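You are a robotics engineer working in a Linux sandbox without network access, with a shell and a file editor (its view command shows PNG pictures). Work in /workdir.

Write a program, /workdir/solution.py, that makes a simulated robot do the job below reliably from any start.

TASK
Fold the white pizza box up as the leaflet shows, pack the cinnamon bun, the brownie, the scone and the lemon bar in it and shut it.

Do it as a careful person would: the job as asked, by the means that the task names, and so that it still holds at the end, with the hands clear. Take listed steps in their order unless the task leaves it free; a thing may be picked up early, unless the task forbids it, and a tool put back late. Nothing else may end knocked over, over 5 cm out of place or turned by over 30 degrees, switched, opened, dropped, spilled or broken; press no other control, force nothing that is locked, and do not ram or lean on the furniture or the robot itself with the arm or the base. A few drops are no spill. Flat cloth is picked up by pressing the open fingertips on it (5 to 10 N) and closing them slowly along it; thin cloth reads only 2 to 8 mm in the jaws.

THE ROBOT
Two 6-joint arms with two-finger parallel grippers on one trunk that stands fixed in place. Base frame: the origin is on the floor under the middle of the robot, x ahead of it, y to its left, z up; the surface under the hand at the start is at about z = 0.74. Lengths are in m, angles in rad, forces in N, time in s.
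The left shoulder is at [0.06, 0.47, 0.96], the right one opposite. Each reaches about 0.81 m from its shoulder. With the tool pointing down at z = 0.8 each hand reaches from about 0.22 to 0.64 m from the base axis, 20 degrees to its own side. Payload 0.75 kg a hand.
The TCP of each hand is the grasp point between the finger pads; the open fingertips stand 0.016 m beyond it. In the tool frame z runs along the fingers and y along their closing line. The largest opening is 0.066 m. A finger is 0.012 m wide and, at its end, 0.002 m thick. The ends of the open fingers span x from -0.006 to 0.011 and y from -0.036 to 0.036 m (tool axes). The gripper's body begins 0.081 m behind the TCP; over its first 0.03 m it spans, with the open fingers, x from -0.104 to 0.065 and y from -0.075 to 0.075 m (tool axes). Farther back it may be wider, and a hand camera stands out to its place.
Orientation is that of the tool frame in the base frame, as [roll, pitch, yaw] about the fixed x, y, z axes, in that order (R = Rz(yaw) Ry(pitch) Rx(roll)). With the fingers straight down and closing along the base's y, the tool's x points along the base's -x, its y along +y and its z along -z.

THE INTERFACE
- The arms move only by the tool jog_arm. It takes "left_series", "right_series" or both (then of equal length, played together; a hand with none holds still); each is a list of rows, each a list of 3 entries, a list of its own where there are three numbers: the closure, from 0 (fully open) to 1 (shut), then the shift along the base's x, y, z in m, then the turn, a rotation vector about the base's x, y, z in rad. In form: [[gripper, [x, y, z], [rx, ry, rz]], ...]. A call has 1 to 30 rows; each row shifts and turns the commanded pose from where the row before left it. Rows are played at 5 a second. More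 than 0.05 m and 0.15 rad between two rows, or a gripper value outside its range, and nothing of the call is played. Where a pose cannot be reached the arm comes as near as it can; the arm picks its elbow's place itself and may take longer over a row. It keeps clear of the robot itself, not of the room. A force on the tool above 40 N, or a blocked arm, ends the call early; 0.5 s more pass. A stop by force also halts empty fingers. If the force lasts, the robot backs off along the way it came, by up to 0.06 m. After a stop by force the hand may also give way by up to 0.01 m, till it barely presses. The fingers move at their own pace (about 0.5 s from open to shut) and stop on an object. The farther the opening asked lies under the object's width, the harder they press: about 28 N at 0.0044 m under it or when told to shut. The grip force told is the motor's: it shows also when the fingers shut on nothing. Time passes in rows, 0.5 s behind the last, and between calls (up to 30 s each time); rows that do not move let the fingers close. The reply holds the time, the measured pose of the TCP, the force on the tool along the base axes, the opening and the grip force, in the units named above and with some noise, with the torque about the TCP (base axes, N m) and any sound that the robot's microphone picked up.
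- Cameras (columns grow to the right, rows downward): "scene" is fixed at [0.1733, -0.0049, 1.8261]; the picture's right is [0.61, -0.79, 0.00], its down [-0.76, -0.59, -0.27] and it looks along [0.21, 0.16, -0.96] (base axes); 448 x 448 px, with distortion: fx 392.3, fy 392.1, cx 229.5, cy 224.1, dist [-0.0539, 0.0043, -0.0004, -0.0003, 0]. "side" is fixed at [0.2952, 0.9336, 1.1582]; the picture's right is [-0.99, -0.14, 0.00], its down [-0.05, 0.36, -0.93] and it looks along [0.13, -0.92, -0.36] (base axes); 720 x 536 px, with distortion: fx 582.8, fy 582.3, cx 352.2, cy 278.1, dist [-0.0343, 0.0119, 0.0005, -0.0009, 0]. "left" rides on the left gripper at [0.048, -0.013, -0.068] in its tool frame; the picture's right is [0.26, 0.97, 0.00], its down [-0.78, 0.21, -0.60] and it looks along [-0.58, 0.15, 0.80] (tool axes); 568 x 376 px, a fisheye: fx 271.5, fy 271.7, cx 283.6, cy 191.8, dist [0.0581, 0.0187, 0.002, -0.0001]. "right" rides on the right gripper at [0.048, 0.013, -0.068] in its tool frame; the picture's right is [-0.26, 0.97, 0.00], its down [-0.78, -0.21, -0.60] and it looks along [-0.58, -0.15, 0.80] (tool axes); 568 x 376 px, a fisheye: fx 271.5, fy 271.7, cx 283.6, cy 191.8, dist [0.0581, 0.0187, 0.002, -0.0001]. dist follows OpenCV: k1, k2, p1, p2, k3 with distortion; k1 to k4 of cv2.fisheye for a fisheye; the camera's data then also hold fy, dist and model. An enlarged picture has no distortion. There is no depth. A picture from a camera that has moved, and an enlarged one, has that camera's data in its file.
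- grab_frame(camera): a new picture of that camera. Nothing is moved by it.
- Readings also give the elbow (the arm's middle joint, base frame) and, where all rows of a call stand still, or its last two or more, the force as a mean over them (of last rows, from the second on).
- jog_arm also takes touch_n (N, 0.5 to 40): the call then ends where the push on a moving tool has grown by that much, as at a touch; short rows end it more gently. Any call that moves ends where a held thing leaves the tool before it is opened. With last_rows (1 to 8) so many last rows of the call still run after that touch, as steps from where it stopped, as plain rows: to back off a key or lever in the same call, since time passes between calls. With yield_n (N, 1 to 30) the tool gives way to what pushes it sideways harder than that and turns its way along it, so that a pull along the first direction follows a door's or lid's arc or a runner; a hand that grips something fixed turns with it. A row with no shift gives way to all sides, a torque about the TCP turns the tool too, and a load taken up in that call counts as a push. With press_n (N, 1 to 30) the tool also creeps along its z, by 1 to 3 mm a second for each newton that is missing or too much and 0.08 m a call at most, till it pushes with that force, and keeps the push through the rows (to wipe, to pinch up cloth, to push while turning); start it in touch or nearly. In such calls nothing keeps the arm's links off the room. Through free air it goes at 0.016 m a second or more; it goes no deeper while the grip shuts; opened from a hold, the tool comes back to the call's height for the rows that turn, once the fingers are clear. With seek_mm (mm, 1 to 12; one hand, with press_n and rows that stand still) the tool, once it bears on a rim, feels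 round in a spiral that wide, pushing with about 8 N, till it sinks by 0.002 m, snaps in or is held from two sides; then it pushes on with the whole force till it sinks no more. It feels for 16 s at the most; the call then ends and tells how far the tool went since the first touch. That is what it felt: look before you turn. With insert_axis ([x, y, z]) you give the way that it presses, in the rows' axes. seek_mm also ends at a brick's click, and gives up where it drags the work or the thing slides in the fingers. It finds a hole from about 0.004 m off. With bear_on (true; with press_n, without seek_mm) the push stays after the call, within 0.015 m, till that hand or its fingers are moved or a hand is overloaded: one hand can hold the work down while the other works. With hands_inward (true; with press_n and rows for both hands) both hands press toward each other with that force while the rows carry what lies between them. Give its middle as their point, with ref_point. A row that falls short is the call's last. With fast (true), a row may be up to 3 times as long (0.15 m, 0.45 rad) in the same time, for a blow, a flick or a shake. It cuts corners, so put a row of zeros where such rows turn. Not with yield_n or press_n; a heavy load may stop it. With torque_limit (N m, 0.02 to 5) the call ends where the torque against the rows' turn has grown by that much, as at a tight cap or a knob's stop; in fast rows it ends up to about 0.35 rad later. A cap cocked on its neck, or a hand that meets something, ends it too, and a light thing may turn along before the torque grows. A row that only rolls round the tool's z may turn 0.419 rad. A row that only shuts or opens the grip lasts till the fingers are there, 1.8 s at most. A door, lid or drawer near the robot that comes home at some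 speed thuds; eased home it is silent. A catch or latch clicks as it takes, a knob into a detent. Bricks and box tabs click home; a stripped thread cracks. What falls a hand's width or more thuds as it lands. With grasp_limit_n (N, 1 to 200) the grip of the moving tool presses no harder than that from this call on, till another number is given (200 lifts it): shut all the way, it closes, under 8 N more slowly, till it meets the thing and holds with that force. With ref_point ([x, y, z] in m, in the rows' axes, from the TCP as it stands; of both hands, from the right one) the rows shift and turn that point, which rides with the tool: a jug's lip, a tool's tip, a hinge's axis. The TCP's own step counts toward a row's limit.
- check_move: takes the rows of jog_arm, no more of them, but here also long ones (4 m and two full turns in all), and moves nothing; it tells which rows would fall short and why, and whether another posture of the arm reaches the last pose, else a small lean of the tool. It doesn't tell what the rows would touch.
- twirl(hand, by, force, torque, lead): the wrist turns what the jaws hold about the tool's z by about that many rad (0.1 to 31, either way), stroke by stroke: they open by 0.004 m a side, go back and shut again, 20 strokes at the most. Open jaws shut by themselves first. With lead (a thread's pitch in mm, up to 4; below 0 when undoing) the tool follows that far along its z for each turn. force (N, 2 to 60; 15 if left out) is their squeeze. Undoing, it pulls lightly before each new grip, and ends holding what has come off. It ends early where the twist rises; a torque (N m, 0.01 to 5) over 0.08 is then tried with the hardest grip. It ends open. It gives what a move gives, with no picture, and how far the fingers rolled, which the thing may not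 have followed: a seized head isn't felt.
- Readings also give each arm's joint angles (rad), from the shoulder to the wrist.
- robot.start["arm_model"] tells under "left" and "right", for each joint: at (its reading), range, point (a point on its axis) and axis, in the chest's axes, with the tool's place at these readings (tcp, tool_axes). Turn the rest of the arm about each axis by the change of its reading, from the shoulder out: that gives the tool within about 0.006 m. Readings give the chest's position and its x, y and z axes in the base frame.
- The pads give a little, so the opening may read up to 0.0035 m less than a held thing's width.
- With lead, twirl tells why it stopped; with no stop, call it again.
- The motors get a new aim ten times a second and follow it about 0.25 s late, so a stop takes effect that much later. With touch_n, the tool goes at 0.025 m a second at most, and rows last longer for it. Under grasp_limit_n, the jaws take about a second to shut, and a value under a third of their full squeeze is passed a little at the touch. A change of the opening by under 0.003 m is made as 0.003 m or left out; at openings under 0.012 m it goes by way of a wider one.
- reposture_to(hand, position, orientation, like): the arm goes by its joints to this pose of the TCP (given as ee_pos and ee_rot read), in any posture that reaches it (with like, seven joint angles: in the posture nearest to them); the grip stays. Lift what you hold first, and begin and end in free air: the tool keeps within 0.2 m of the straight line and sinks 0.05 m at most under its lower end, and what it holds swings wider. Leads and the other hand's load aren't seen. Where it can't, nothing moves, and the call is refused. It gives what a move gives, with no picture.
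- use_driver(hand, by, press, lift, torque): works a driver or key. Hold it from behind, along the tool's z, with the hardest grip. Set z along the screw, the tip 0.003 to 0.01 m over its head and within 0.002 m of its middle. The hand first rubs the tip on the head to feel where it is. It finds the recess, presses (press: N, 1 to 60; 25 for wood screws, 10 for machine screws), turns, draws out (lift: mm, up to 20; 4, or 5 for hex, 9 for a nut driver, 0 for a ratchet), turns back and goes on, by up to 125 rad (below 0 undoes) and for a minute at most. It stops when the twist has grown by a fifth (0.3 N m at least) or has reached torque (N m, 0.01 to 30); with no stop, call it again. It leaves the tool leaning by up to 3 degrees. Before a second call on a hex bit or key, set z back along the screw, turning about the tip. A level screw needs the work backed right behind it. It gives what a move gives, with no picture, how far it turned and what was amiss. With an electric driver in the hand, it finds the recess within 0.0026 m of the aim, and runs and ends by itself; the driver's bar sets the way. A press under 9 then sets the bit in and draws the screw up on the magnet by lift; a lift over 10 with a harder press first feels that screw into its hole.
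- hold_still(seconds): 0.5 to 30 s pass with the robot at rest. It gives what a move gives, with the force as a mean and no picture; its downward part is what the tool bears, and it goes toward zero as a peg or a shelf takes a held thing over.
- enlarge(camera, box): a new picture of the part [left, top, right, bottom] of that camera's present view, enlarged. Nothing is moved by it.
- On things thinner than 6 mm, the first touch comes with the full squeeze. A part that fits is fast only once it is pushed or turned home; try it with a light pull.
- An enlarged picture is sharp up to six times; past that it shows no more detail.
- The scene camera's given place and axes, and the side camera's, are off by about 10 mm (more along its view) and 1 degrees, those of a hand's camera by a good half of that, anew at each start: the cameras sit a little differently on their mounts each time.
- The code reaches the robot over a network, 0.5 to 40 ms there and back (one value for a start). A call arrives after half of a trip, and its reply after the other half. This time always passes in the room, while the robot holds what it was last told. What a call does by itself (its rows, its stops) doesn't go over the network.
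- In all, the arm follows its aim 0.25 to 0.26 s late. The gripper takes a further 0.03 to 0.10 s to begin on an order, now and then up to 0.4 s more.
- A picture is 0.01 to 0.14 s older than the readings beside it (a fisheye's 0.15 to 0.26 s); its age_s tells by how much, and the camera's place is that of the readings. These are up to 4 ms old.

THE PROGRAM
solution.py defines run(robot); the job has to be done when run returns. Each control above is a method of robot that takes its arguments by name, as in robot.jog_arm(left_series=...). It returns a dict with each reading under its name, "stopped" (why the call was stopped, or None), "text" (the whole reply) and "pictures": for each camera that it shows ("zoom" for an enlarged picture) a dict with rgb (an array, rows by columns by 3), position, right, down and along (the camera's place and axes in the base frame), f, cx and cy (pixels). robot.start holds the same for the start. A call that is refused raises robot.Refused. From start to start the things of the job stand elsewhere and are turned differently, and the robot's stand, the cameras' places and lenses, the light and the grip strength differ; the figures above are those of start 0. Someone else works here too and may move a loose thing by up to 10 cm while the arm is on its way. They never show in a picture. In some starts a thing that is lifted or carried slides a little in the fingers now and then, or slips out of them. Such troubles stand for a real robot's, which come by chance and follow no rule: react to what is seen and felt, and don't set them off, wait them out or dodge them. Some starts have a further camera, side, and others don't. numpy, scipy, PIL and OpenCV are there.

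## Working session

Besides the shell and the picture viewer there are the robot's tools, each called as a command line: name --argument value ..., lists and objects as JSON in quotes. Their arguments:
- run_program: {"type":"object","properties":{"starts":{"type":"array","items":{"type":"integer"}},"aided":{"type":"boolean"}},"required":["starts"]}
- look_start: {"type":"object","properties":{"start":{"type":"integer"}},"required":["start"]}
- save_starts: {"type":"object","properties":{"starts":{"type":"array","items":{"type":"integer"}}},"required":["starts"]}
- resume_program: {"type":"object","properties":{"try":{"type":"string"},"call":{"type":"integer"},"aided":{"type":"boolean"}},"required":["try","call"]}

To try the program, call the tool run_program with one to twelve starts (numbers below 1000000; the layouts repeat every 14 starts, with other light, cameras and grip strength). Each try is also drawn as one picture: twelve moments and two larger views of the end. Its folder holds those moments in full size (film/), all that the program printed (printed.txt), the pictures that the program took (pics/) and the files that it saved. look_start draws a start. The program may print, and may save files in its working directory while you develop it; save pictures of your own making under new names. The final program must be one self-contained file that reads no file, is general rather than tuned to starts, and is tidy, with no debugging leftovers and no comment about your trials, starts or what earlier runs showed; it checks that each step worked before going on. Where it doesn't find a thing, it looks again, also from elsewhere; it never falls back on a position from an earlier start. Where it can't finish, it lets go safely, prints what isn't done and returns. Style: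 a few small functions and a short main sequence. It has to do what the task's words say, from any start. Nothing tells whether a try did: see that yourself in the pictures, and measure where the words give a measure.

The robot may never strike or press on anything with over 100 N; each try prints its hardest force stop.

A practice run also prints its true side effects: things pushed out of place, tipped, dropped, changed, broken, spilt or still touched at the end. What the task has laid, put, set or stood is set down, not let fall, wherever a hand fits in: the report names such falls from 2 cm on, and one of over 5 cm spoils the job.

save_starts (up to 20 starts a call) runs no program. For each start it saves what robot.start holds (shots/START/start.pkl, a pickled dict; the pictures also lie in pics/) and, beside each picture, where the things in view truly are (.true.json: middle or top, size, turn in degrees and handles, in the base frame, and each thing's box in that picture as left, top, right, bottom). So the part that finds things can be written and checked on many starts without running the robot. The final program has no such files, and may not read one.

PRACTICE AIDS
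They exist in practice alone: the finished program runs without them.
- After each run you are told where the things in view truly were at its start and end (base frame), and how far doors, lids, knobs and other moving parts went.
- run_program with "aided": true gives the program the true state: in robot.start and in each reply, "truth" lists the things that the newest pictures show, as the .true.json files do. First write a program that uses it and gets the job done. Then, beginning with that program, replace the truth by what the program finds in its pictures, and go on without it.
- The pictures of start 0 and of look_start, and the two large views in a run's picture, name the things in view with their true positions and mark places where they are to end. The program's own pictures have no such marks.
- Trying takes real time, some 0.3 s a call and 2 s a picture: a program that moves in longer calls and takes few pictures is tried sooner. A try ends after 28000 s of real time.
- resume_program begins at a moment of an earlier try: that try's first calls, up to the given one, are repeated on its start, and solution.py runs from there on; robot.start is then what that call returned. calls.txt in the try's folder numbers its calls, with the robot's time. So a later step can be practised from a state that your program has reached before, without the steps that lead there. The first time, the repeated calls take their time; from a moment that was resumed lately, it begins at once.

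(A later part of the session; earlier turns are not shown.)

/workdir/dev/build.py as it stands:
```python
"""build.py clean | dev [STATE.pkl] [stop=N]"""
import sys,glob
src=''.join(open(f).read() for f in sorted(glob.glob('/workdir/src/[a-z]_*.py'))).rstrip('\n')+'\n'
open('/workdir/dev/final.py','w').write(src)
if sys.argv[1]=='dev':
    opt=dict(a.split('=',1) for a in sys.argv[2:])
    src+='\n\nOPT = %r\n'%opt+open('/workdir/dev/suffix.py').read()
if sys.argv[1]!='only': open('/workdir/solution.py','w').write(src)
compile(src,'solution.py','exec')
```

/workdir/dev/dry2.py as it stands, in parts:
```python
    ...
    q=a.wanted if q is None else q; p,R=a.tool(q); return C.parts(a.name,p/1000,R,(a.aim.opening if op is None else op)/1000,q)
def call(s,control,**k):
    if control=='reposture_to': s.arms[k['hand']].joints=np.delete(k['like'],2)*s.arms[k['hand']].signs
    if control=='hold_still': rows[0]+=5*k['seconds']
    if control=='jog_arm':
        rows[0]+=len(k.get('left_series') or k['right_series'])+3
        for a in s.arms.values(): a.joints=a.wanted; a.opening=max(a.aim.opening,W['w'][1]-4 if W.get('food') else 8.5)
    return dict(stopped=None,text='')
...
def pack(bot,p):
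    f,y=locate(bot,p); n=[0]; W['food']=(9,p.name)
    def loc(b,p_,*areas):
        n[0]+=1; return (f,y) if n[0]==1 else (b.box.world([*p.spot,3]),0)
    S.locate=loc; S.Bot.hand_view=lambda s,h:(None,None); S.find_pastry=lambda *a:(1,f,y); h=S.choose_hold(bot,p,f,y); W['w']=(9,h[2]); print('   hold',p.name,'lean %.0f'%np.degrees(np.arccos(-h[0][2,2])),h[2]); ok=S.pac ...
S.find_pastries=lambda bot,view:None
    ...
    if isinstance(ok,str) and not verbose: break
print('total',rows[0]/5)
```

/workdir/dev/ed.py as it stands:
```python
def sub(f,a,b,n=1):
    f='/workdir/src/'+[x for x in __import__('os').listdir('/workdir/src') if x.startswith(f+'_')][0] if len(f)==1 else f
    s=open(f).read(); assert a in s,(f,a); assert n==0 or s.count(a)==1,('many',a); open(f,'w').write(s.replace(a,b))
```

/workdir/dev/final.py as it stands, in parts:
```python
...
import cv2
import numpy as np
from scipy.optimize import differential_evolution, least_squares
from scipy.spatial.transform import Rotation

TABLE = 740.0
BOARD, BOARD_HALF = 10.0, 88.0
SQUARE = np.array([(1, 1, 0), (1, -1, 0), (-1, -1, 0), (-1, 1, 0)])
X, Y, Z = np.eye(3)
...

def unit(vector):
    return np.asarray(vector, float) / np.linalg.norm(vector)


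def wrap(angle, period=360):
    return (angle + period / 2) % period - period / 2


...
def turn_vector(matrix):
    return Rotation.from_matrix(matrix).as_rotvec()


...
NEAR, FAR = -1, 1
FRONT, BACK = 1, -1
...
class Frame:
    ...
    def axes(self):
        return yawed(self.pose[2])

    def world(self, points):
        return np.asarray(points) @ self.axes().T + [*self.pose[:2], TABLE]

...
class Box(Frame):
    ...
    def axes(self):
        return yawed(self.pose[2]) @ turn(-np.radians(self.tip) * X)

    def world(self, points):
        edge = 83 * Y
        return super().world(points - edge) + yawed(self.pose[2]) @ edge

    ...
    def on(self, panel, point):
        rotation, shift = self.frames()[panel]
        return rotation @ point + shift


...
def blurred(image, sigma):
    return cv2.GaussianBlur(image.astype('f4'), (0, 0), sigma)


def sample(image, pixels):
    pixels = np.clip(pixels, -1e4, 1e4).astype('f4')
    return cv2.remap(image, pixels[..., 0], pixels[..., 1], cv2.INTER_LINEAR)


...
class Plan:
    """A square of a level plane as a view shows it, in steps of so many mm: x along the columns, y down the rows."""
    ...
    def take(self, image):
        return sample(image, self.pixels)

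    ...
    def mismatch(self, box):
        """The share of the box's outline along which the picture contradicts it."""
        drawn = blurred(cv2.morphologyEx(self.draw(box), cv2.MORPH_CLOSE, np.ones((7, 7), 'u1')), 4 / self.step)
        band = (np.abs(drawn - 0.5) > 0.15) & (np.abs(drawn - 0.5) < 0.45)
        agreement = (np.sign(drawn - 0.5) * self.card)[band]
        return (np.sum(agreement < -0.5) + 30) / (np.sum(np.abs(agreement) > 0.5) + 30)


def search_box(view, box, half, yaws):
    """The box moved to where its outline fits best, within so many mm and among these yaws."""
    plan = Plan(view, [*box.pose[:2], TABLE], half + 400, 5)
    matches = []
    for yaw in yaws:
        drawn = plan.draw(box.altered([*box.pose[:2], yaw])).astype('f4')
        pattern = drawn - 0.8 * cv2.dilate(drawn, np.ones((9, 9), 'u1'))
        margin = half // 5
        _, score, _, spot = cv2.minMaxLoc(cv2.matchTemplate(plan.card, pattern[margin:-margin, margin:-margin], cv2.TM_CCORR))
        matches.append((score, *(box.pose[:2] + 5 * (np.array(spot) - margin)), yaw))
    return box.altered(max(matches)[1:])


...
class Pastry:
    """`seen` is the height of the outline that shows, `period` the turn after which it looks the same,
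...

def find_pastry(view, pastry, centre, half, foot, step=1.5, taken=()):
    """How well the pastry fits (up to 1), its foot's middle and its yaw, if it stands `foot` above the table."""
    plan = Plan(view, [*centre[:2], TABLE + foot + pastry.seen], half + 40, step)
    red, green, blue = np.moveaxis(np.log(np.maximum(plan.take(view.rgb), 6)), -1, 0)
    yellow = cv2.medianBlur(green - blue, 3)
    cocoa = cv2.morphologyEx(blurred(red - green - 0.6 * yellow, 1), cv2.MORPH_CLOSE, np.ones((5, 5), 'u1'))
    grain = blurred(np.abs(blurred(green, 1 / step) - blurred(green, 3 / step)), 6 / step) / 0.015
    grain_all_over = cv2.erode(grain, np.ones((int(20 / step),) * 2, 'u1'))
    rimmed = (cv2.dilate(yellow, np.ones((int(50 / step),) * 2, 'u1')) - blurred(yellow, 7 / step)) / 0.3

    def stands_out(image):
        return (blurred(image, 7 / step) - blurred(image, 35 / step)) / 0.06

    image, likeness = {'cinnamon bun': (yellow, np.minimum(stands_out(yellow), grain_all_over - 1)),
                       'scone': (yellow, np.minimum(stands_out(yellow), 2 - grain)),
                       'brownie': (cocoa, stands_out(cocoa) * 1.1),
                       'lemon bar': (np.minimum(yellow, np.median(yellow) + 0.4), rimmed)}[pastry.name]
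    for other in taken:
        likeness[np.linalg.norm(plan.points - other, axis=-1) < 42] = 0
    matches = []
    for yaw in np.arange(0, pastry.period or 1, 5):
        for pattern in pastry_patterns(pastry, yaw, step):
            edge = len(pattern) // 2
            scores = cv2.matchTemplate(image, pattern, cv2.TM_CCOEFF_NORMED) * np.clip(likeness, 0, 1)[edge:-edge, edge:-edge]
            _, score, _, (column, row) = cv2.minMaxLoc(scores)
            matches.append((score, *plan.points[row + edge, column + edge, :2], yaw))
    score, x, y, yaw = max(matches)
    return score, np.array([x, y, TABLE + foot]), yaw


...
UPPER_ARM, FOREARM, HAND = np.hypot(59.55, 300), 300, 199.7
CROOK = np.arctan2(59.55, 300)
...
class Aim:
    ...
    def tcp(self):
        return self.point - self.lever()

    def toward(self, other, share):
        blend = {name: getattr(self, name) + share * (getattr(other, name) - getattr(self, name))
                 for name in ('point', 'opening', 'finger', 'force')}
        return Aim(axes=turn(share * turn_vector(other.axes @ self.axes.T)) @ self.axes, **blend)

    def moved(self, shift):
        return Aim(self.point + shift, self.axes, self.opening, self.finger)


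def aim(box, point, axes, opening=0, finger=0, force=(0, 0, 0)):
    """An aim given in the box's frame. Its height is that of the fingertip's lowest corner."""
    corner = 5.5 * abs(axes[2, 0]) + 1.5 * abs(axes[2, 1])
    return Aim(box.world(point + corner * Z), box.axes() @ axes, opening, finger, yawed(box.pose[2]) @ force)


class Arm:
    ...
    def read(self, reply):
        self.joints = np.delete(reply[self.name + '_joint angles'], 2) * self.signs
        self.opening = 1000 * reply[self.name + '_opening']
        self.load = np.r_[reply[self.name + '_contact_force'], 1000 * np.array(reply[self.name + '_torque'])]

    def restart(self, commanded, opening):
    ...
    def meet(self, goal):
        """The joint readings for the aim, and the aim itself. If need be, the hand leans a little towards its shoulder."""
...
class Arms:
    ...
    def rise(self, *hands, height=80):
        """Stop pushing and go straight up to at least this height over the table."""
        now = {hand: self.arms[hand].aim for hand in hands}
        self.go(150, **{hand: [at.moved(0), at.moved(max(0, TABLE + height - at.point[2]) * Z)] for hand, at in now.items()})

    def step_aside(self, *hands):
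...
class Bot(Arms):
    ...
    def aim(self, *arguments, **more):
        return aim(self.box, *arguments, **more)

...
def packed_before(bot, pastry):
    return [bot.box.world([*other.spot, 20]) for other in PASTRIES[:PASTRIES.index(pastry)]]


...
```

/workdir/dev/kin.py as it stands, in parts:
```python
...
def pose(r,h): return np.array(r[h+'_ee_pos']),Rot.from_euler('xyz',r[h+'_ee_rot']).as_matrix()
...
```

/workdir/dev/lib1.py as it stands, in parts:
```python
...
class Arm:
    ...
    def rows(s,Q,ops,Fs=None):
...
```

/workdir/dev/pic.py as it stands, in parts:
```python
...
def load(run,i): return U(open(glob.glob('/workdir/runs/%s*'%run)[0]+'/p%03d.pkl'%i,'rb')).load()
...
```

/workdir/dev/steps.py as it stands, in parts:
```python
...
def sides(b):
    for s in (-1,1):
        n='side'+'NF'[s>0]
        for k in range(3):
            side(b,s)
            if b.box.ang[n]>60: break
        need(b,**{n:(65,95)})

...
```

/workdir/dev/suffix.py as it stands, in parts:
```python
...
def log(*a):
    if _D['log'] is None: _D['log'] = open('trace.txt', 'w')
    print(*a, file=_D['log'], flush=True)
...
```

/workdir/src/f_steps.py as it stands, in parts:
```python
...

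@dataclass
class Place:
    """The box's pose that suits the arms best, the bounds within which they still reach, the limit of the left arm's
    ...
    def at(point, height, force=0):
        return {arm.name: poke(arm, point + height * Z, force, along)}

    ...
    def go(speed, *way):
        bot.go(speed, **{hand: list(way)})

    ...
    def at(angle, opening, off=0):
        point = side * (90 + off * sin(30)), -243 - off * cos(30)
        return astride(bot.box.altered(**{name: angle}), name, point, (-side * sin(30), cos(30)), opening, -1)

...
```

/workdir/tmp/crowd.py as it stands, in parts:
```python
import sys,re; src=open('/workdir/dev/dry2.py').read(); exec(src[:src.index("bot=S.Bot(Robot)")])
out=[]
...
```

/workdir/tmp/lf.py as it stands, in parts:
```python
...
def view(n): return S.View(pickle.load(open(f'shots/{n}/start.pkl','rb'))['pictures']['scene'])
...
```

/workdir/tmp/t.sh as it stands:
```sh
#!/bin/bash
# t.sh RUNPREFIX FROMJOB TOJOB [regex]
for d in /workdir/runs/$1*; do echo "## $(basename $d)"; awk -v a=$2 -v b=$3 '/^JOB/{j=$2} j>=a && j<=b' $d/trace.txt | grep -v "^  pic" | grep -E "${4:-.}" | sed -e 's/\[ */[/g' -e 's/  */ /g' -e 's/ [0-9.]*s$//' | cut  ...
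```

run_program --starts '[38,66,94,108]' --aided true

```text
start 38: the program ran to its end; ended at 166 s after 139 calls; force stops 0; side effects: bun board was pushed out of place; picture: runs/071_start38/film.png
truly, at the start (base frame, m): white pizza box middle [0.37, -0.252, 0.741], turned 115.0 degrees; cinnamon bun middle [0.512, -0.048, 0.762], turned -34.0 degrees; white pizza box inside top [0.368, -0.252, 0.743], turned 115.0 degrees; brownie middle [0.44, 0.003, 0.761], turned -28.0 degrees; scone middle [0.49, 0.08, 0.763], turned -14.0 degrees; lemon bar middle [0.563, 0.03, 0.76], turned 51.0 degrees; white pizza box front wall middle [0.467, -0.206, 0.741], turned to -0.0 degrees (shut 90.0, open 0.0); white pizza box wall top middle [0.493, -0.194, 0.741], turned to -0.0 degrees (shut 90.0, open 0.0); white pizza box right side middle [0.326, -0.159, 0.741], turned to -0.0 degrees (shut 90.0, open 0.0); white pizza box right front ear middle [0.424, -0.114, 0.741], turned to -0.0 degrees (shut 90.0, open 0.0); white pizza box inner wall middle [0.519, -0.182, 0.741], turned to 0.0 degrees (shut 90.0, open 0.0); white pizza box left side middle [0.413, -0.344, 0.741], turned to -0.0 degrees (shut 90.0, open 0.0); white pizza box left front ear middle [0.51, -0.299, 0.741], turned to -0.0 degrees (shut 90.0, open 0.0); white pizza box back wall middle [0.272, -0.297, 0.741], turned to -0.0 degrees (shut 90.0, open 0.0); white pizza box right back ear middle [0.23, -0.204, 0.741], turned to 0.0 degrees (shut 90.0, open 0.0); bun board middle [0.501, 0.016, 0.745], turned 146.0 degrees
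truly, at the end (base frame, m): white pizza box middle [0.407, -0.114, 0.742], turned 175.0 degrees; cinnamon bun middle [0.583, 0.06, 0.762], turned -35.0 degrees; white pizza box inside top [0.407, -0.115, 0.743], turned 175.0 degrees; brownie middle [0.512, 0.112, 0.761], turned -29.0 degrees; scone middle [0.563, 0.189, 0.763], turned -15.0 degrees; lemon bar middle [0.635, 0.137, 0.76], turned 50.0 degrees; white pizza box wall top middle [0.419, 0.022, 0.742], turned to -0.1 degrees (shut 90.0, open 0.0); white pizza box inner wall middle [0.422, 0.05, 0.741], turned to 0.1 degrees (shut 90.0, open 0.0); white pizza box front wall middle [0.417, -0.007, 0.742], turned to 0.0 degrees (shut 90.0, open 0.0); white pizza box back wall middle [0.398, -0.22, 0.742], turned to 0.0 degrees (shut 90.0, open 0.0); white pizza box right front ear middle [0.315, 0.003, 0.742], turned to 0.0 degrees (shut 90.0, open 0.0); white pizza box left side middle [0.509, -0.123, 0.742], turned to 0.0 degrees (shut 90.0, open 0.0); white pizza box right side middle [0.305, -0.104, 0.742], turned to 0.0 degrees (shut 90.0, open 0.0); white pizza box left back ear middle [0.499, -0.229, 0.742], turned to 0.1 degrees (shut 90.0, open 0.0); white pizza box left front ear middle [0.518, -0.016, 0.742], turned to 0.0 degrees (shut 90.0, open 0.0); white pizza box right back ear middle [0.296, -0.211, 0.742], turned to 0.1 degrees (shut 90.0, open 0.0)
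truly, parts that move: white pizza box front wall turns from 90 (shut) to 0 (open) degrees: -0 at the start, -0 to 0.1 on the way, 0 at the end; white pizza box wall top turns from 90 (shut) to 0 (open) degrees: -0 at the start, -0.2 to 0.3 on the way, -0.1 at the end; white pizza box right side turns from 90 (shut) to 0 (open) degrees: -0 at the start, -0 to 0.1 on the way, 0 at the end; white pizza box right front ear turns from 90 (shut) to 0 (open) degrees: -0 at the start, -0.1 to -0 on the way, 0 at the end; white pizza box inner wall turns from 90 (shut) to 0 (open) degrees: 0 at the start, 0 to 0.2 on the way, 0.1 at the end; white pizza box left side turns from 90 (shut) to 0 (open) degrees: -0 at the start, -0 to -0 on the way, 0 at the end; white pizza box left front ear turns from 90 (shut) to 0 (open) degrees: -0 at the start, -0 to -0 on the way, 0 at the end; white pizza box back wall turns from 90 (shut) to 0 (open) degrees: -0 at the start, -0 to -0 on the way, 0 at the end
stopped as asked

start 66: the program ran to its end; ended at 152 s after 126 calls; force stops 0; side effects: bun board was pushed out of place; picture: runs/071_start66/film.png
truly, at the start (base frame, m): white pizza box middle [0.37, -0.252, 0.741], turned 115.0 degrees; cinnamon bun middle [0.512, -0.048, 0.762], turned -34.0 degrees; white pizza box inside top [0.368, -0.252, 0.743], turned 115.0 degrees; brownie middle [0.44, 0.003, 0.761], turned -28.0 degrees; scone middle [0.49, 0.08, 0.763], turned -14.0 degrees; lemon bar middle [0.563, 0.03, 0.76], turned 51.0 degrees; white pizza box back wall middle [0.272, -0.297, 0.741], turned to -0.0 degrees (shut 90.0, open 0.0); white pizza box right side middle [0.326, -0.159, 0.741], turned to -0.0 degrees (shut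 90.0, open 0.0); white pizza box right back ear middle [0.23, -0.204, 0.741], turned to 0.0 degrees (shut 90.0, open 0.0); bun board middle [0.501, 0.016, 0.745], turned 146.0 degrees; white pizza box left side middle [0.413, -0.344, 0.741], turned to -0.0 degrees (shut 90.0, open 0.0); white pizza box left back ear middle [0.316, -0.389, 0.741], turned to 0.0 degrees (shut 90.0, open 0.0); white pizza box front wall middle [0.467, -0.206, 0.741], turned to -0.0 degrees (shut 90.0, open 0.0); white pizza box right front ear middle [0.424, -0.114, 0.741], turned to -0.0 degrees (shut 90.0, open 0.0); white pizza box lid middle [0.18, -0.34, 0.741], turned to 0.0 degrees (shut 90.0, open 0.0); white pizza box wall top middle [0.493, -0.194, 0.741], turned to -0.0 degrees (shut 90.0, open 0.0)
truly, at the end (base frame, m): white pizza box middle [0.395, -0.104, 0.742], turned 176.0 degrees; cinnamon bun middle [0.589, 0.068, 0.762], turned -34.0 degrees; white pizza box inside top [0.395, -0.106, 0.743], turned 176.0 degrees; brownie middle [0.518, 0.119, 0.761], turned -28.0 degrees; scone middle [0.568, 0.196, 0.763], turned -14.0 degrees; lemon bar middle [0.641, 0.145, 0.76], turned 51.0 degrees; white pizza box wall top middle [0.405, 0.031, 0.742], turned to -0.1 degrees (shut 90.0, open 0.0); white pizza box inner wall middle [0.407, 0.06, 0.741], turned to 0.1 degrees (shut 90.0, open 0.0); white pizza box front wall middle [0.403, 0.003, 0.742], turned to -0.0 degrees (shut 90.0, open 0.0); white pizza box back wall middle [0.388, -0.211, 0.741], turned to 0.0 degrees (shut 90.0, open 0.0); white pizza box left side middle [0.497, -0.112, 0.742], turned to 0.1 degrees (shut 90.0, open 0.0); white pizza box right front ear middle [0.301, 0.01, 0.742], turned to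 0.0 degrees (shut 90.0, open 0.0); white pizza box right side middle [0.293, -0.097, 0.742], turned to 0.1 degrees (shut 90.0, open 0.0); white pizza box left front ear middle [0.505, -0.005, 0.742], turned to 0.0 degrees (shut 90.0, open 0.0); white pizza box left back ear middle [0.489, -0.218, 0.742], turned to 0.1 degrees (shut 90.0, open 0.0); white pizza box right back ear middle [0.286, -0.204, 0.742], turned to 0.1 degrees (shut 90.0, open 0.0)
truly, parts that move: white pizza box back wall turns from 90 (shut) to 0 (open) degrees: -0 at the start, -0 to -0 on the way, 0 at the end; white pizza box right side turns from 90 (shut) to 0 (open) degrees: -0 at the start, -0 to 0.1 on the way, 0.1 at the end; white pizza box right back ear turns from 90 (shut) to 0 (open) degrees: 0 at the start, 0 to 0.1 on the way, 0.1 at the end; white pizza box left side turns from 90 (shut) to 0 (open) degrees: -0 at the start, -0 to 0.1 on the way, 0.1 at the end; white pizza box left back ear turns from 90 (shut) to 0 (open) degrees: 0 at the start, 0 to 0.1 on the way, 0.1 at the end; white pizza box front wall turns from 90 (shut) to 0 (open) degrees: -0 at the start, -0 to -0 on the way, -0 at the end; white pizza box right front ear turns from 90 (shut) to 0 (open) degrees: -0 at the start, -0.1 to -0 on the way, 0 at the end; white pizza box lid turns from 90 (shut) to 0 (open) degrees: 0 at the start, 0 to 0 on the way, 0 at the end
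stopped as asked

start 94: the program ran to its end; ended at 155 s after 130 calls; force stops 0; side effects: bun board was pushed out of place; picture: runs/071_start94/film.png
truly, at the start (base frame, m): white pizza box middle [0.37, -0.252, 0.741], turned 115.0 degrees; cinnamon bun middle [0.512, -0.048, 0.762], turned -34.0 degrees; white pizza box inside top [0.368, -0.252, 0.743], turned 115.0 degrees; brownie middle [0.44, 0.003, 0.761], turned -28.0 degrees; scone middle [0.49, 0.08, 0.763], turned -14.0 degrees; lemon bar middle [0.563, 0.03, 0.76], turned 51.0 degrees; white pizza box right side middle [0.326, -0.159, 0.741], turned to -0.0 degrees (shut 90.0, open 0.0); white pizza box back wall middle [0.272, -0.297, 0.741], turned to -0.0 degrees (shut 90.0, open 0.0); white pizza box front wall middle [0.467, -0.206, 0.741], turned to -0.0 degrees (shut 90.0, open 0.0); white pizza box right back ear middle [0.23, -0.204, 0.741], turned to 0.0 degrees (shut 90.0, open 0.0); white pizza box right front ear middle [0.424, -0.114, 0.741], turned to -0.0 degrees (shut 90.0, open 0.0); white pizza box left side middle [0.413, -0.344, 0.741], turned to -0.0 degrees (shut 90.0, open 0.0); white pizza box wall top middle [0.493, -0.194, 0.741], turned to -0.0 degrees (shut 90.0, open 0.0); white pizza box left back ear middle [0.316, -0.389, 0.741], turned to 0.0 degrees (shut 90.0, open 0.0); white pizza box inner wall middle [0.519, -0.182, 0.741], turned to 0.0 degrees (shut 90.0, open 0.0); white pizza box left front ear middle [0.51, -0.299, 0.741], turned to -0.0 degrees (shut 90.0, open 0.0)
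truly, at the end (base frame, m): white pizza box middle [0.406, -0.101, 0.742], turned 174.0 degrees; cinnamon bun middle [0.592, 0.074, 0.762], turned -36.0 degrees; white pizza box inside top [0.406, -0.102, 0.743], turned 174.0 degrees; brownie middle [0.521, 0.127, 0.761], turned -29.0 degrees; scone middle [0.573, 0.202, 0.763], turned -15.0 degrees; lemon bar middle [0.645, 0.15, 0.76], turned 49.0 degrees; white pizza box inner wall middle [0.424, 0.063, 0.742], turned to 0.1 degrees (shut 90.0, open 0.0); white pizza box wall top middle [0.421, 0.035, 0.742], turned to -0.1 degrees (shut 90.0, open 0.0); white pizza box front wall middle [0.418, 0.006, 0.742], turned to 0.0 degrees (shut 90.0, open 0.0); white pizza box right front ear middle [0.317, 0.018, 0.742], turned to 0.0 degrees (shut 90.0, open 0.0); white pizza box right side middle [0.305, -0.089, 0.742], turned to 0.1 degrees (shut 90.0, open 0.0); white pizza box back wall middle [0.394, -0.207, 0.741], turned to -0.0 degrees (shut 90.0, open 0.0); white pizza box left side middle [0.508, -0.112, 0.742], turned to 0.0 degrees (shut 90.0, open 0.0); white pizza box right back ear middle [0.293, -0.195, 0.742], turned to 0.2 degrees (shut 90.0, open 0.0); white pizza box left front ear middle [0.519, -0.005, 0.742], turned to 0.0 degrees (shut 90.0, open 0.0); white pizza box left back ear middle [0.496, -0.218, 0.742], turned to 0.1 degrees (shut 90.0, open 0.0)
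truly, parts that move: white pizza box right side turns from 90 (shut) to 0 (open) degrees: -0 at the start, -0.1 to 0.1 on the way, 0.1 at the end; white pizza box back wall turns from 90 (shut) to 0 (open) degrees: -0 at the start, -0 to -0 on the way, -0 at the end; white pizza box front wall turns from 90 (shut) to 0 (open) degrees: -0 at the start, -0 to 0.1 on the way, 0 at the end; white pizza box right back ear turns from 90 (shut) to 0 (open) degrees: 0 at the start, 0 to 0.2 on the way, 0.2 at the end; white pizza box right front ear turns from 90 (shut) to 0 (open) degrees: -0 at the start, -0.2 to -0 on the way, 0 at the end; white pizza box left side turns from 90 (shut) to 0 (open) degrees: -0 at the start, -0 to -0 on the way, 0 at the end; white pizza box wall top turns from 90 (shut) to 0 (open) degrees: -0 at the start, -0.1 to -0 on the way, -0.1 at the end; white pizza box left back ear turns from 90 (shut) to 0 (open) degrees: 0 at the start, 0 to 0.1 on the way, 0.1 at the end
stopped as asked

start 108: the program ran to its end; ended at 157 s after 133 calls; force stops 0; side effects: bun board was pushed out of place; picture: runs/071_start108/film.png
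truly, at the start (base frame, m): white pizza box middle [0.37, -0.252, 0.741], turned 115.0 degrees; cinnamon bun middle [0.512, -0.048, 0.762], turned -34.0 degrees; white pizza box inside top [0.368, -0.252, 0.743], turned 115.0 degrees; brownie middle [0.44, 0.004, 0.761], turned -28.0 degrees; scone middle [0.49, 0.081, 0.763], turned -14.0 degrees; lemon bar middle [0.563, 0.03, 0.76], turned 51.0 degrees; white pizza box front wall middle [0.467, -0.206, 0.741], turned to -0.0 degrees (shut 90.0, open 0.0); white pizza box left front ear middle [0.51, -0.298, 0.741], turned to -0.0 degrees (shut 90.0, open 0.0); white pizza box left side middle [0.413, -0.344, 0.741], turned to -0.0 degrees (shut 90.0, open 0.0); white pizza box wall top middle [0.493, -0.194, 0.741], turned to -0.0 degrees (shut 90.0, open 0.0); white pizza box inner wall middle [0.519, -0.182, 0.741], turned to 0.0 degrees (shut 90.0, open 0.0); box leaflet middle [0.531, -0.487, 0.873], turned -137.0 degrees; white pizza box right front ear middle [0.424, -0.114, 0.741], turned to -0.0 degrees (shut 90.0, open 0.0); white pizza box right side middle [0.326, -0.159, 0.741], turned to -0.0 degrees (shut 90.0, open 0.0); white pizza box back wall middle [0.273, -0.297, 0.741], turned to -0.0 degrees (shut 90.0, open 0.0); white pizza box left back ear middle [0.316, -0.389, 0.741], turned to 0.0 degrees (shut 90.0, open 0.0)
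truly, at the end (base frame, m): white pizza box middle [0.388, -0.115, 0.742], turned 175.0 degrees; cinnamon bun middle [0.601, 0.079, 0.762], turned -39.0 degrees; white pizza box inside top [0.388, -0.117, 0.743], turned 175.0 degrees; brownie middle [0.534, 0.136, 0.761], turned -33.0 degrees; scone middle [0.59, 0.208, 0.763], turned -19.0 degrees; lemon bar middle [0.659, 0.152, 0.76], turned 46.0 degrees; white pizza box inner wall middle [0.403, 0.049, 0.742], turned to 0.0 degrees (shut 90.0, open 0.0); white pizza box wall top middle [0.401, 0.021, 0.742], turned to -0.0 degrees (shut 90.0, open 0.0); white pizza box front wall middle [0.398, -0.008, 0.742], turned to -0.0 degrees (shut 90.0, open 0.0); white pizza box left side middle [0.49, -0.124, 0.742], turned to 0.1 degrees (shut 90.0, open 0.0); white pizza box right side middle [0.286, -0.105, 0.742], turned to 0.1 degrees (shut 90.0, open 0.0); white pizza box right front ear middle [0.296, 0.002, 0.742], turned to 0.0 degrees (shut 90.0, open 0.0); white pizza box back wall middle [0.378, -0.222, 0.742], turned to 0.0 degrees (shut 90.0, open 0.0); white pizza box left front ear middle [0.5, -0.017, 0.742], turned to 0.0 degrees (shut 90.0, open 0.0); white pizza box left back ear middle [0.48, -0.231, 0.742], turned to 0.1 degrees (shut 90.0, open 0.0); white pizza box right back ear middle [0.277, -0.212, 0.742], turned to 0.1 degrees (shut 90.0, open 0.0)
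truly, parts that move: white pizza box front wall turns from 90 (shut) to 0 (open) degrees: -0 at the start, -0 to -0 on the way, -0 at the end; white pizza box left front ear turns from 90 (shut) to 0 (open) degrees: -0 at the start, -0 to -0 on the way, 0 at the end; white pizza box left side turns from 90 (shut) to 0 (open) degrees: -0 at the start, -0 to 0.1 on the way, 0.1 at the end; white pizza box wall top turns from 90 (shut) to 0 (open) degrees: -0 at the start, -0.1 to -0 on the way, -0 at the end; white pizza box inner wall turns from 90 (shut) to 0 (open) degrees: 0 at the start, 0 to 0.1 on the way, 0 at the end; white pizza box right front ear turns from 90 (shut) to 0 (open) degrees: -0 at the start, -0 to -0 on the way, 0 at the end; white pizza box right side turns from 90 (shut) to 0 (open) degrees: -0 at the start, -0 to 0.2 on the way, 0.1 at the end; white pizza box back wall turns from 90 (shut) to 0 (open) degrees: -0 at the start, -0 to -0 on the way, 0 at the end
Could not slide the blank into reach: the fingers have slipped onto the board.
stopped as asked
```

```bash
cd /workdir && for s in 38 66 94 108; do echo "## $s"; grep "push_board" runs/071_start$s/trace.txt | sed -e 's/\[ */[/g' -e 's/  */ /g' | awk '$3~/98[89]|99/{k=substr($3,length($3)-2); if(k==L) printf "%s %s %s %s %s %s; ", $6,$7,$8,$9,$10,$11} END{print ""}' L=$(grep -n "at(end, 0)" solution.py | cut -d: -f1); done; tmp/t.sh 071_start108 1 1 'push|feel|!!' | head -60 | tail -32 | cut -c1-70 | paste - - 
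```

```text
## 38

## 66

## 94

## 108

c38 44s push_board:987 | r e[1 0 1] F[-5 10 -2] o66.0	c39 44s push_board:984 | r e[0 0 -2] F[5 -9 3] o66.0
c40 45s feel:916 | r e[1 -2 0] F[-4 9 -17] o66.0	c41 46s push_board:986 | r e[-1 2 5] F[0 2 2] o66.0
c42 48s push_board:987 | r e[2 1 1] F[-6 12 -2] o66.0	c43 49s push_board:984 | r e[0 0 -2] F[5 -10 4] o66.0
c44 50s feel:916 | r e[0 -1 1] F[-2 5 -15] o66.0	c45 51s push_board:986 | r e[-1 2 3] F[1 -2 4] o66.0
c46 52s push_board:987 | r e[3 1 1] F[-5 12 -3] o66.0	c47 53s push_board:984 | r e[1 -1 -2] F[4 -11 3] o66.0
c48 54s feel:916 | r e[2 -2 0] F[-2 4 -16] o66.0	c49 55s push_board:986 | r e[0 2 5] F[-1 2 2] o66.0
c50 56s push_board:987 | r e[1 3 11] F[1 -2 -3] o66.0	 !! Failed('the fingers have slipped onto the board')
c69 79s feel:916 | r e[0 -6 1] F[-3 6 -25] o46.0	c71 82s feel:916 | r e[7 -3 0] F[-3 3 -19] o45.9
c73 84s feel:916 | r e[7 -2 0] F[-3 1 -19] o45.8	c75 86s feel:916 | r e[5 -2 -1] F[-2 1 -17] o46.0
c77 88s feel:916 | r e[5 -1 0] F[-3 1 -19] o46.0	c84 99s feel:916 | l e[-2 -3 5] F[9 2 -25] o46.7 | r e[1 -5 0] F[-1 8 
c85 100s feel:916 | l e[-3 -4 -1] F[-3 0 -10] o45.5 | r e[1 -5 0] F[-1	c87 102s feel:916 | l e[2 6 0] F[-4 -2 -6] o45.6 | r e[-3 0 0] F[1 -2 
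c89 104s feel:916 | l e[2 11 0] F[-3 -2 -7] o45.6 | r e[-5 0 0] F[3 -1	c96 113s feel:916 | l e[-4 2 -1] F[2 -2 -22] o44.3 | r e[0 -6 -1] F[0 
c98 116s feel:916 | l e[3 10 -1] F[0 -1 -7] o46.5 | r e[-2 0 1] F[1 3 	c99 116s feel:916 | l e[3 10 0] F[3 -3 -14] o46.1 | r e[-2 0 0] F[1 0 
c101 119s feel:916 | l e[6 11 -1] F[-2 -2 -6] o46.4 | r e[-3 0 0] F[2 	c108 127s feel:916 | l e[-3 0 2] F[3 -1 -25] o46.0 | r e[0 -6 -1] F[1 
c109 128s feel:916 | l e[-3 0 0] F[-4 1 -12] o46.0 | r e[-1 -6 0] F[2 	c111 130s feel:916 | l e[7 10 -1] F[-3 -2 -10] o45.9 | r e[-1 0 1] F[0
c112 131s feel:916 | l e[7 10 0] F[1 -4 -15] o45.9 | r e[-1 0 0] F[0 -	c114 134s feel:916 | l e[10 13 0] F[-1 -4 -9] o45.8 | r e[-3 1 0] F[0 
```

```bash
cd /workdir && python3 dev/build.py only && awk 'length>120{print FILENAME":"FNR": "length}' src/*.py | wc -l; awk 'length>120{print FILENAME":"FNR":"$0}' src/*.py; python3 -m pyflakes dev/final.py 2>&1 | head
```

```text
41
src/b_box.py:9:    return ' '.join([{NEAR: 'near', FAR: 'far'}[side]] + ([{FRONT: 'front', BACK: 'back'}[end]] if end else []) + [kind])
src/c_vision.py:68:            fit = least_squares(misfit, np.zeros(6), loss='cauchy', f_scale=reach / 6, x_scale=[200] * 3 + [1] * 3, max_nfev=20)
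src/c_vision.py:130:        _, score, _, spot = cv2.minMaxLoc(cv2.matchTemplate(plan.card, pattern[margin:-margin, margin:-margin], cv2.TM_CCORR))
src/c_vision.py:166:PASTRIES = [Pastry('cinnamon bun', 54, 54, 8, 0, 0.62, (-26, -42)), Pastry('lemon bar', 56, 38, 17, 180, 0.51, (35, -37)),
src/c_vision.py:204:            scores = cv2.matchTemplate(image, pattern, cv2.TM_CCOEFF_NORMED) * np.clip(likeness, 0, 1)[edge:-edge, edge:-edge]
src/d_arms.py:98:        lift = np.arccos(wrist[2] / span) - np.arccos((UPPER_ARM ** 2 + span ** 2 - FOREARM ** 2) / (2 * UPPER_ARM * span)) - CROOK
src/d_arms.py:101:        joints = np.array([waist, lift, elbow, np.arctan2(rest[1, 0], -rest[2, 0]), np.arccos(np.clip(rest[0, 0], -1, 1)),
src/d_arms.py:109:        """The joint readings for the aim, and the aim itself. If need be, the hand leans a little towards its shoulder."""
src/d_arms.py:169:        self.call('reposture_to', hand=hand, position=(tcp / 1000).tolist(), like=np.insert(joints * arm.signs, 2, 0).tolist(),
src/d_arms.py:177:        count = 1 + int(max(max(np.linalg.norm(shift) / 49, np.linalg.norm(spin) / 0.147) for shift, spin in moves.values()))
src/d_arms.py:218:                                        abs(end.opening - start.opening) / 22, np.linalg.norm(end.force - start.force) / 5, 0.5)
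src/d_arms.py:221:                steps.append({hand: self.arms[hand].meet(starts[hand].toward(end, share)) for hand, end in ends.items()})
src/d_arms.py:228:        count = 2 + int(max(max(np.abs(end - start).max() / 0.12, np.linalg.norm(goal.tcp() - self.arms[hand].aim.tcp()) / 40)
src/d_arms.py:236:        self.go(150, **{hand: [at.moved(0), at.moved(max(0, TABLE + height - at.point[2]) * Z)] for hand, at in now.items()})
src/e_bot.py:51:        corners = before.world([before.on('flap', [0, -329, 0]), before.on('inner', [0, 190, 0]), [0, 90, 0], [0, -90, 0]])
src/e_bot.py:172:    """Map how far each spot is from the things on the table, and how far inside the part of it that they show to be there."""
src/f_steps.py:23:        excess = np.c_[np.maximum(self.low - poses, poses - self.high) * (1, 1, 3), x - y - 4 * np.minimum(yaw, 0) - self.stretch,
src/f_steps.py:24:                       -least(room, starts + np.linspace(0, 1, 12)[:, None, None] * runs) / 2, -least(footing, self.foot) / 2]
src/f_steps.py:48:PACKING_PLACE = Place((390, 20, 0), (366, -36, -8), (410, 40, 6), 430, (-25, 40), [(-88, 100), (88, 100), (100, -300), (-100, -300)])
src/f_steps.py:83:        return {hand: aim(box, (0, 50, height) + twist @ Y * along, twist @ leaning(0, tilt), 46, force=-share * force * Z)
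src/f_steps.py:117:    """The shut fingers at a point, leaning towards their shoulder; or the open ones, side by side, to push along a line."""
src/f_steps.py:173:    return aim(box, (side * (76.6 + at[0]), -10 - 10 * side, at[1]), axes, opening, side, (side * force[0], 0, force[1]))
src/f_steps.py:178:    return aim(box, (22, 45, height) if side == NEAR else (-17, 30, height), leaning(0, -40), 47 - 3 * side, force=force)
src/f_steps.py:198:        bot.go(25, right=[tip((51, 0), (-12, 0))] + [tip(*about_hinge(angle, 50, 12, 5)) for angle in (6, 14, 22, 28, 36)])
src/f_steps.py:245:    under = [tip(50, (48, 2), (-7, 0)), tip(50, (42, 12), (-8, 1)), tip(45, (34, 22), (-8, 1)), tip(40, (23, 30), (-8, 1))]
src/f_steps.py:266:        return on_floor(bot.box, height, force) if end == FRONT else bot.aim((0, 40, height), leaning(0, -40), 55, force=force)
src/f_steps.py:283:        go(40, *[tip(46 * sin(a) - 2, 46 * cos(a) + 7 * sin(a), 9, 25, 1, (3 * cos(a), -3 * sin(a))) for a in range(0, 101, 20)])
src/f_steps.py:346:    bot.go(50, left=[tip(150, 62, 27, 50), tip(120, 80, 27, 50, (-1, 0)), tip(84, 92, 27, 50, (-2, 0)), tip(62, 88, 25, 55, (-2, -2)),
src/f_steps.py:352:    bot.go(80, right=[on_floor(bot.box)] + [bot.aim((0, y, z), leaning(0, lean), 46) for y, z, lean in ((-18, 25, 27), (-30, 62, 30), (-90, 100, 20))])
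src/f_steps.py:368:    bot.look({name: (75, 100) for name in ('near side', 'far side')}, front=89, rim=80, inner=99, **{'near side': 89, 'far side': 89})
src/f_steps.py:419:    return Aim(box.world(rotation @ [*point, CARD / 2] + shift), box.axes() @ rotation @ tool_axes([*along, 0], flip * Z), opening)
src/f_steps.py:434:    bot.go(120, right=[tip(angle, lean=45 - angle / 6) for angle in (80, 65, 50, 35, 25)] + [tip(25, 280, 25), tip(40, 320, 15)])
src/f_steps.py:490:        return bot.aim((side * (72.2 + out), -212, height), leaning(side * lean, 0, -X), opening, -side * finger, (-side * inward, 0, -down))
src/f_steps.py:519:    """The shut right fingers on the lid's outside. The back wall takes the sweep's first 90 degrees, the lid the rest."""
src/g_end.py:41:            if bot.left.reaches(Aim(foot + 6 * (yawed(facing - 90) @ X), here), bot.aim(np.r_[pastry.spot, 0] + 6 * X, there)):
src/g_end.py:60:    foot, yaw = locate(bot, pastry, (bot.board.pose, 110), (bot.box.pose, 50), ((bot.box.pose + bot.board.pose) / 2, 330))
src/g_end.py:128:    bot.go(60, left=[rim(60, 95, 40), rim(60, 70, 40, (0, -2)), rim(60, 53, 40, (0, -7))], right=[lid(170, 5)] * 2 + [lid(177, 2)])
src/g_end.py:151:        front = [poke(bot.left, bot.box.world([0, 84 + y, z])) for y, z in ((20, 90), (20, 20), (-distance, 20), (20 - distance, 25))]
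src/g_end.py:198:       ('raise the front wall', raise_front), ('roll the front wall over', roll_front), ('raise the back wall', raise_back),
src/g_end.py:199:       *[(f'turn the {named("wing", side)} in', twist_wing, side) for side in (FAR, NEAR)], ('turn the flap in', twist_flap),
src/g_end.py:200:       *[(f'crease the {named("wing", side)}', crease_wing, side) for side in (FAR, NEAR)], ('stand the lid up', stand_lid),
python3.13: No module named pyflakes
```

```bash
cd /workdir && python3 - <<'EOF'
import sys; sys.path.append('dev')
from ed import sub
sub('/workdir/dev/dry2.py', "def call(s,control,**k):\n", "REC=[]\ndef call(s,control,**k):\n    REC.append((control,k))\n")
sub('/workdir/dev/dry2.py', "print('total',rows[0]/5)", "print('total',rows[0]/5)\nimport os\nif 'REC' in os.environ: pickle.dump(REC,open(os.environ['REC'],'wb'))")
sub('/workdir/dev/dry2.py', "    S.locate=loc;", "    S.locate=loc; S.neighbours=lambda b,p_,f_:S.packed_before(b,p_);")
EOF
cat > tmp/cmp.py <<'EOF'
import sys,pickle,numpy as np
a,b=(pickle.load(open(f,'rb')) for f in sys.argv[1:3])
def flat(x):
    if isinstance(x,dict): return [v for k in sorted(x) for v in flat(x[k])]
    if isinstance(x,(list,tuple)): return [v for y in x for v in flat(y)]
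    return [] if isinstance(x,str) else [float(x)]
print(len(a),len(b))
for i,(x,y) in enumerate(zip(a,b)):
    u,v=flat(x[1]),flat(y[1])
    if x[0]!=y[0] or len(u)!=len(v) or np.abs(np.array(u)-v).max()>1e-7: print('differs at',i,x[0],y[0],len(u),len(v)); break
else: print('same')
EOF
cp -r src src_071; (REC=tmp/a10.pkl python3 dev/dry2.py 10 > tmp/d10.txt 2>&1 & REC=tmp/a3.pkl python3 dev/dry2.py 3 > tmp/d3.txt 2>&1; wait; tail -4 tmp/d10.txt tmp/d3.txt | cut -c1-200)
```

```text
tail: option used in invalid context -- 4
```

```bash
cd /workdir && tail -n 3 tmp/d10.txt | cut -c1-200; cat > tmp/e72.py <<'EOF'
import sys; sys.path.append('/workdir/dev')
from ed import sub
# ---- base, box
sub('a', '''BOARD, BOARD_HALF = 10.0, 88.0
''', '''BOARD, BOARD_HALF = 10.0, 88.0  # thickness and half width of the board that the pastries lie on
''')
sub('a', '''def wrap(angle, period=360):''', '''def length(vector):
    return np.linalg.norm(vector)


def wrap(angle, period=360):''')
sub('a', '''def unit(vector):
    return np.asarray(vector, float) / np.linalg.norm(vector)


def length(vector):
    return np.linalg.norm(vector)
''', '''def unit(vector):
    return np.asarray(vector, float) / norm(vector)
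''')
sub('a', "import numpy as np\n", "import numpy as np\nfrom numpy.linalg import norm\n")
sub('b', '''    return ' '.join([{NEAR: 'near', FAR: 'far'}[side]] + ([{FRONT: 'front', BACK: 'back'}[end]] if end else []) + [kind])
''', '''    return {NEAR: 'near ', FAR: 'far '}[side] + {None: '', FRONT: 'front ', BACK: 'back '}[end] + kind
''')
import glob,re
for f in glob.glob('/workdir/src/*.py'):
    s=open(f).read(); open(f,'w').write(s.replace('np.linalg.norm(','norm('))
# ---- vision
sub('c', '''            fit = least_squares(misfit, np.zeros(6), loss='cauchy', f_scale=reach / 6, x_scale=[200] * 3 + [1] * 3, max_nfev=20)
''', '''            fit = least_squares(misfit, np.zeros(6), loss='cauchy', f_scale=reach / 6, x_scale=[200] * 3 + [1] * 3,
                                max_nfev=20)
''')
sub('c', '''        pattern = drawn - 0.8 * cv2.dilate(drawn, np.ones((9, 9), 'u1'))
        margin = half // 5
        _, score, _, spot = cv2.minMaxLoc(cv2.matchTemplate(plan.card, pattern[margin:-margin, margin:-margin], cv2.TM_CCORR))
''', '''        pattern = (drawn - 0.8 * cv2.dilate(drawn, patch(9)))[margin:-margin, margin:-margin]
        _, score, _, spot = cv2.minMaxLoc(cv2.matchTemplate(plan.card, pattern, cv2.TM_CCORR))
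''')
sub('c', '''    plan = Plan(view, [*box.pose[:2], TABLE], half + 400, 5)
    matches = []
''', '''    plan = Plan(view, [*box.pose[:2], TABLE], half + 400, 5)
    matches, margin = [], half // 5
''')
sub('c', '''def sample(image, pixels):''', '''def patch(size):
    return np.ones((int(size), int(size)), 'u1')


def sample(image, pixels):''')
sub('c', "np.ones((7, 7), 'u1')", "patch(7)")
sub('c', "np.ones((5, 5), 'u1')", "patch(5)")
sub('c', "np.ones((int(20 / step),) * 2, 'u1')", "patch(20 / step)")
sub('c', "np.ones((int(50 / step),) * 2, 'u1')", "patch(50 / step)")
sub('e', "np.ones((7, 7), 'u1')", "patch(7)")
sub('e', "np.ones((5, 5), 'u1')", "patch(5)")
sub('c', '''PASTRIES = [Pastry('cinnamon bun', 54, 54, 8, 0, 0.62, (-26, -42)), Pastry('lemon bar', 56, 38, 17, 180, 0.51, (35, -37)),
            Pastry('brownie', 48, 48, 12, 90, 0.6, (-30, 25)), Pastry('scone', 49, 49, 23, 0, 0.7, (30, 27))]
''', '''PASTRIES = [Pastry('cinnamon bun', 54, 54, 8, 0, 0.62, (-26, -42)),
            Pastry('lemon bar', 56, 38, 17, 180, 0.51, (35, -37)),
            Pastry('brownie', 48, 48, 12, 90, 0.6, (-30, 25)),
            Pastry('scone', 49, 49, 23, 0, 0.7, (30, 27))]
''')
sub('c', '''def find_pastry(view, pastry, centre, half, foot, step=1.5, taken=()):
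    """How well the pastry fits (up to 1), its foot's middle and its yaw, if it stands `foot` above the table."""
    plan = Plan(view, [*centre[:2], TABLE + foot + pastry.seen], half + 40, step)
    red, green, blue = np.moveaxis(np.log(np.maximum(plan.take(view.rgb), 6)), -1, 0)
    yellow = cv2.medianBlur(green - blue, 3)
    cocoa = cv2.morphologyEx(blurred(red - green - 0.6 * yellow, 1), cv2.MORPH_CLOSE, patch(5))
    grain = blurred(np.abs(blurred(green, 1 / step) - blurred(green, 3 / step)), 6 / step) / 0.015
    grain_all_over = cv2.erode(grain, patch(20 / step))
    rimmed = (cv2.dilate(yellow, patch(50 / step)) - blurred(yellow, 7 / step)) / 0.3

    def stands_out(image):
        return (blurred(image, 7 / step) - blurred(image, 35 / step)) / 0.06

    image, likeness = {'cinnamon bun': (yellow, np.minimum(stands_out(yellow), grain_all_over - 1)),
                       'scone': (yellow, np.minimum(stands_out(yellow), 2 - grain)),
                       'brownie': (cocoa, stands_out(cocoa) * 1.1),
                       'lemon bar': (np.minimum(yellow, np.median(yellow) + 0.4), rimmed)}[pastry.name]
    for other in taken:
''', '''def pastry_cues(plan, pastry):
    """The colour in which the pastry's outline shows best, and how much each spot looks like its middle."""
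    def stands_out(image):
        return (blurred(image, 7 / step) - blurred(image, 35 / step)) / 0.06

    step = plan.step
    red, green, blue = np.moveaxis(np.log(np.maximum(plan.take(plan.view.rgb), 6)), -1, 0)
    yellow = cv2.medianBlur(green - blue, 3)
    cocoa = cv2.morphologyEx(blurred(red - green - 0.6 * yellow, 1), cv2.MORPH_CLOSE, patch(5))
    grain = blurred(np.abs(blurred(green, 1 / step) - blurred(green, 3 / step)), 6 / step) / 0.015
    grain_all_over = cv2.erode(grain, patch(20 / step))
    rimmed = (cv2.dilate(yellow, patch(50 / step)) - blurred(yellow, 7 / step)) / 0.3
    image, likeness = {'cinnamon bun': (yellow, np.minimum(stands_out(yellow), grain_all_over - 1)),
                       'scone': (yellow, np.minimum(stands_out(yellow), 2 - grain)),
                       'brownie': (cocoa, stands_out(cocoa) * 1.1),
                       'lemon bar': (np.minimum(yellow, np.median(yellow) + 0.4), rimmed)}[pastry.name]
    return image, np.clip(likeness, 0, 1)


def find_pastry(view, pastry, centre, half, foot, step=1.5, taken=()):
    """How well the pastry fits (up to 1), its foot's middle and its yaw, if it stands `foot` above the table."""
    plan = Plan(view, [*centre[:2], TABLE + foot + pastry.seen], half + 40, step)
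    image, likeness = pastry_cues(plan, pastry)
    for other in taken:
''')
sub('c', "* np.clip(likeness, 0, 1)[edge:-edge, edge:-edge]", "* likeness[edge:-edge, edge:-edge]")
# ---- arms
sub('d', '''        self.load = np.r_[reply[self.name + '_contact_force'], 1000 * np.array(reply[self.name + '_torque'])]
''', '')
sub('d', '''@dataclass
class Aim:''', '''def angle_opposite(side, first, second):
    """A triangle's angle from its sides."""
    return np.arccos((first ** 2 + second ** 2 - side ** 2) / (2 * first * second))


@dataclass
class Aim:''')
sub('d', '''        lift = np.arccos(wrist[2] / span) - np.arccos((UPPER_ARM ** 2 + span ** 2 - FOREARM ** 2) / (2 * UPPER_ARM * span)) - CROOK
        elbow = np.arccos((span ** 2 - UPPER_ARM ** 2 - FOREARM ** 2) / (2 * UPPER_ARM * FOREARM)) + CROOK
''', '''        lift = np.arccos(wrist[2] / span) - angle_opposite(FOREARM, UPPER_ARM, span) - CROOK
        elbow = np.pi - angle_opposite(span, UPPER_ARM, FOREARM) + CROOK
''')
sub('d', '''        joints = np.array([waist, lift, elbow, np.arctan2(rest[1, 0], -rest[2, 0]), np.arccos(np.clip(rest[0, 0], -1, 1)),
                           np.arctan2(rest[0, 1], rest[0, 2])]) - self.errors[:6]
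''', '''        joints = np.array([waist, lift, elbow, np.arctan2(rest[1, 0], -rest[2, 0]),
                           np.arccos(np.clip(rest[0, 0], -1, 1)), np.arctan2(rest[0, 1], rest[0, 2])]) - self.errors[:6]
''')
sub('d', '''"""The joint readings for the aim, and the aim itself. If need be, the hand leans a little towards its shoulder."""''',
 '''"""The joint readings for the aim, and that aim. If need be, the hand leans a little towards its shoulder."""''')
sub('d', '''        self.call('reposture_to', hand=hand, position=(tcp / 1000).tolist(), like=np.insert(joints * arm.signs, 2, 0).tolist(),
                  orientation=Rotation.from_matrix(axes).as_euler('xyz').tolist())
''', '''        self.call('reposture_to', hand=hand, position=(tcp / 1000).tolist(),
                  orientation=Rotation.from_matrix(axes).as_euler('xyz').tolist(),
                  like=np.insert(joints * arm.signs, 2, 0).tolist())
''')
sub('d', '''            count = int(np.ceil(max(max(5 * norm(end.tcp() - start.tcp()) / speed,
                                        5 * norm(turn_vector(end.axes @ start.axes.T)) / spin,
                                        abs(end.opening - start.opening) / 22, norm(end.force - start.force) / 5, 0.5)
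                                    for start, end in zip(starts.values(), ends.values()))))
            for share in np.arange(1, count + 1) / count:
                steps.append({hand: self.arms[hand].meet(starts[hand].toward(end, share)) for hand, end in ends.items()})
''', '''            count = max(starts[hand].steps_to(ends[hand], speed, spin) for hand in ways)
            for share in np.arange(1, count + 1) / count:
                steps.append({hand: self.arms[hand].meet(starts[hand].toward(ends[hand], share)) for hand in ways})
''')
sub('d', '''    def moved(self, shift):
''', '''    def steps_to(self, other, speed, spin):
        """How many steps of a fifth of a second the way takes."""
        seconds = max(norm(other.tcp() - self.tcp()) / speed, norm(turn_vector(other.axes @ self.axes.T)) / spin,
                      abs(other.opening - self.opening) / 110, norm(other.force - self.force) / 25, 0.1)
        return int(np.ceil(5 * seconds - 1e-6))

    def moved(self, shift):
        """The shifted aim, without force."""
''')
sub('d', '''        now = {hand: self.arms[hand].aim for hand in hands}
        self.go(150, **{hand: [at.moved(0), at.moved(max(0, TABLE + height - at.point[2]) * Z)] for hand, at in now.items()})
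''', '''        def way(now):
            return [now.moved(0), now.moved(max(0, TABLE + height - now.point[2]) * Z)]

        self.go(150, **{hand: way(self.arms[hand].aim) for hand in hands})
''')
# ---- bot
sub('e', '''        corners = before.world([before.on('flap', [0, -329, 0]), before.on('inner', [0, 190, 0]), [0, 90, 0], [0, -90, 0]])
''', '''        corners = before.world([before.on('flap', -329 * Y), before.on('inner', 190 * Y), 90 * Y, -90 * Y])
''')
sub('e', '''"""Map how far each spot is from the things on the table, and how far inside the part of it that they show to be there."""''',
 '''"""Map how far each spot is from the things on the table, and how far inside the area that they have lain on."""''')
EOF
python3 tmp/e72.py; awk 'length>120{print FILENAME":"FNR":"$0}' src/[a-e]*.py; sed -n 1,75p src/f_steps.py | grep -n "norm" 
```

```text
   hold scone lean 15 49
   push [639.9 222.4 740. ] [550.5  89.7 740. ]
total 945.6
35:        return now < best + 3 or norm((bot.box.pose - goal) * (1, 1, 2)) < 6
64:    pull = 5 * travel / max(norm(travel), 6)
```

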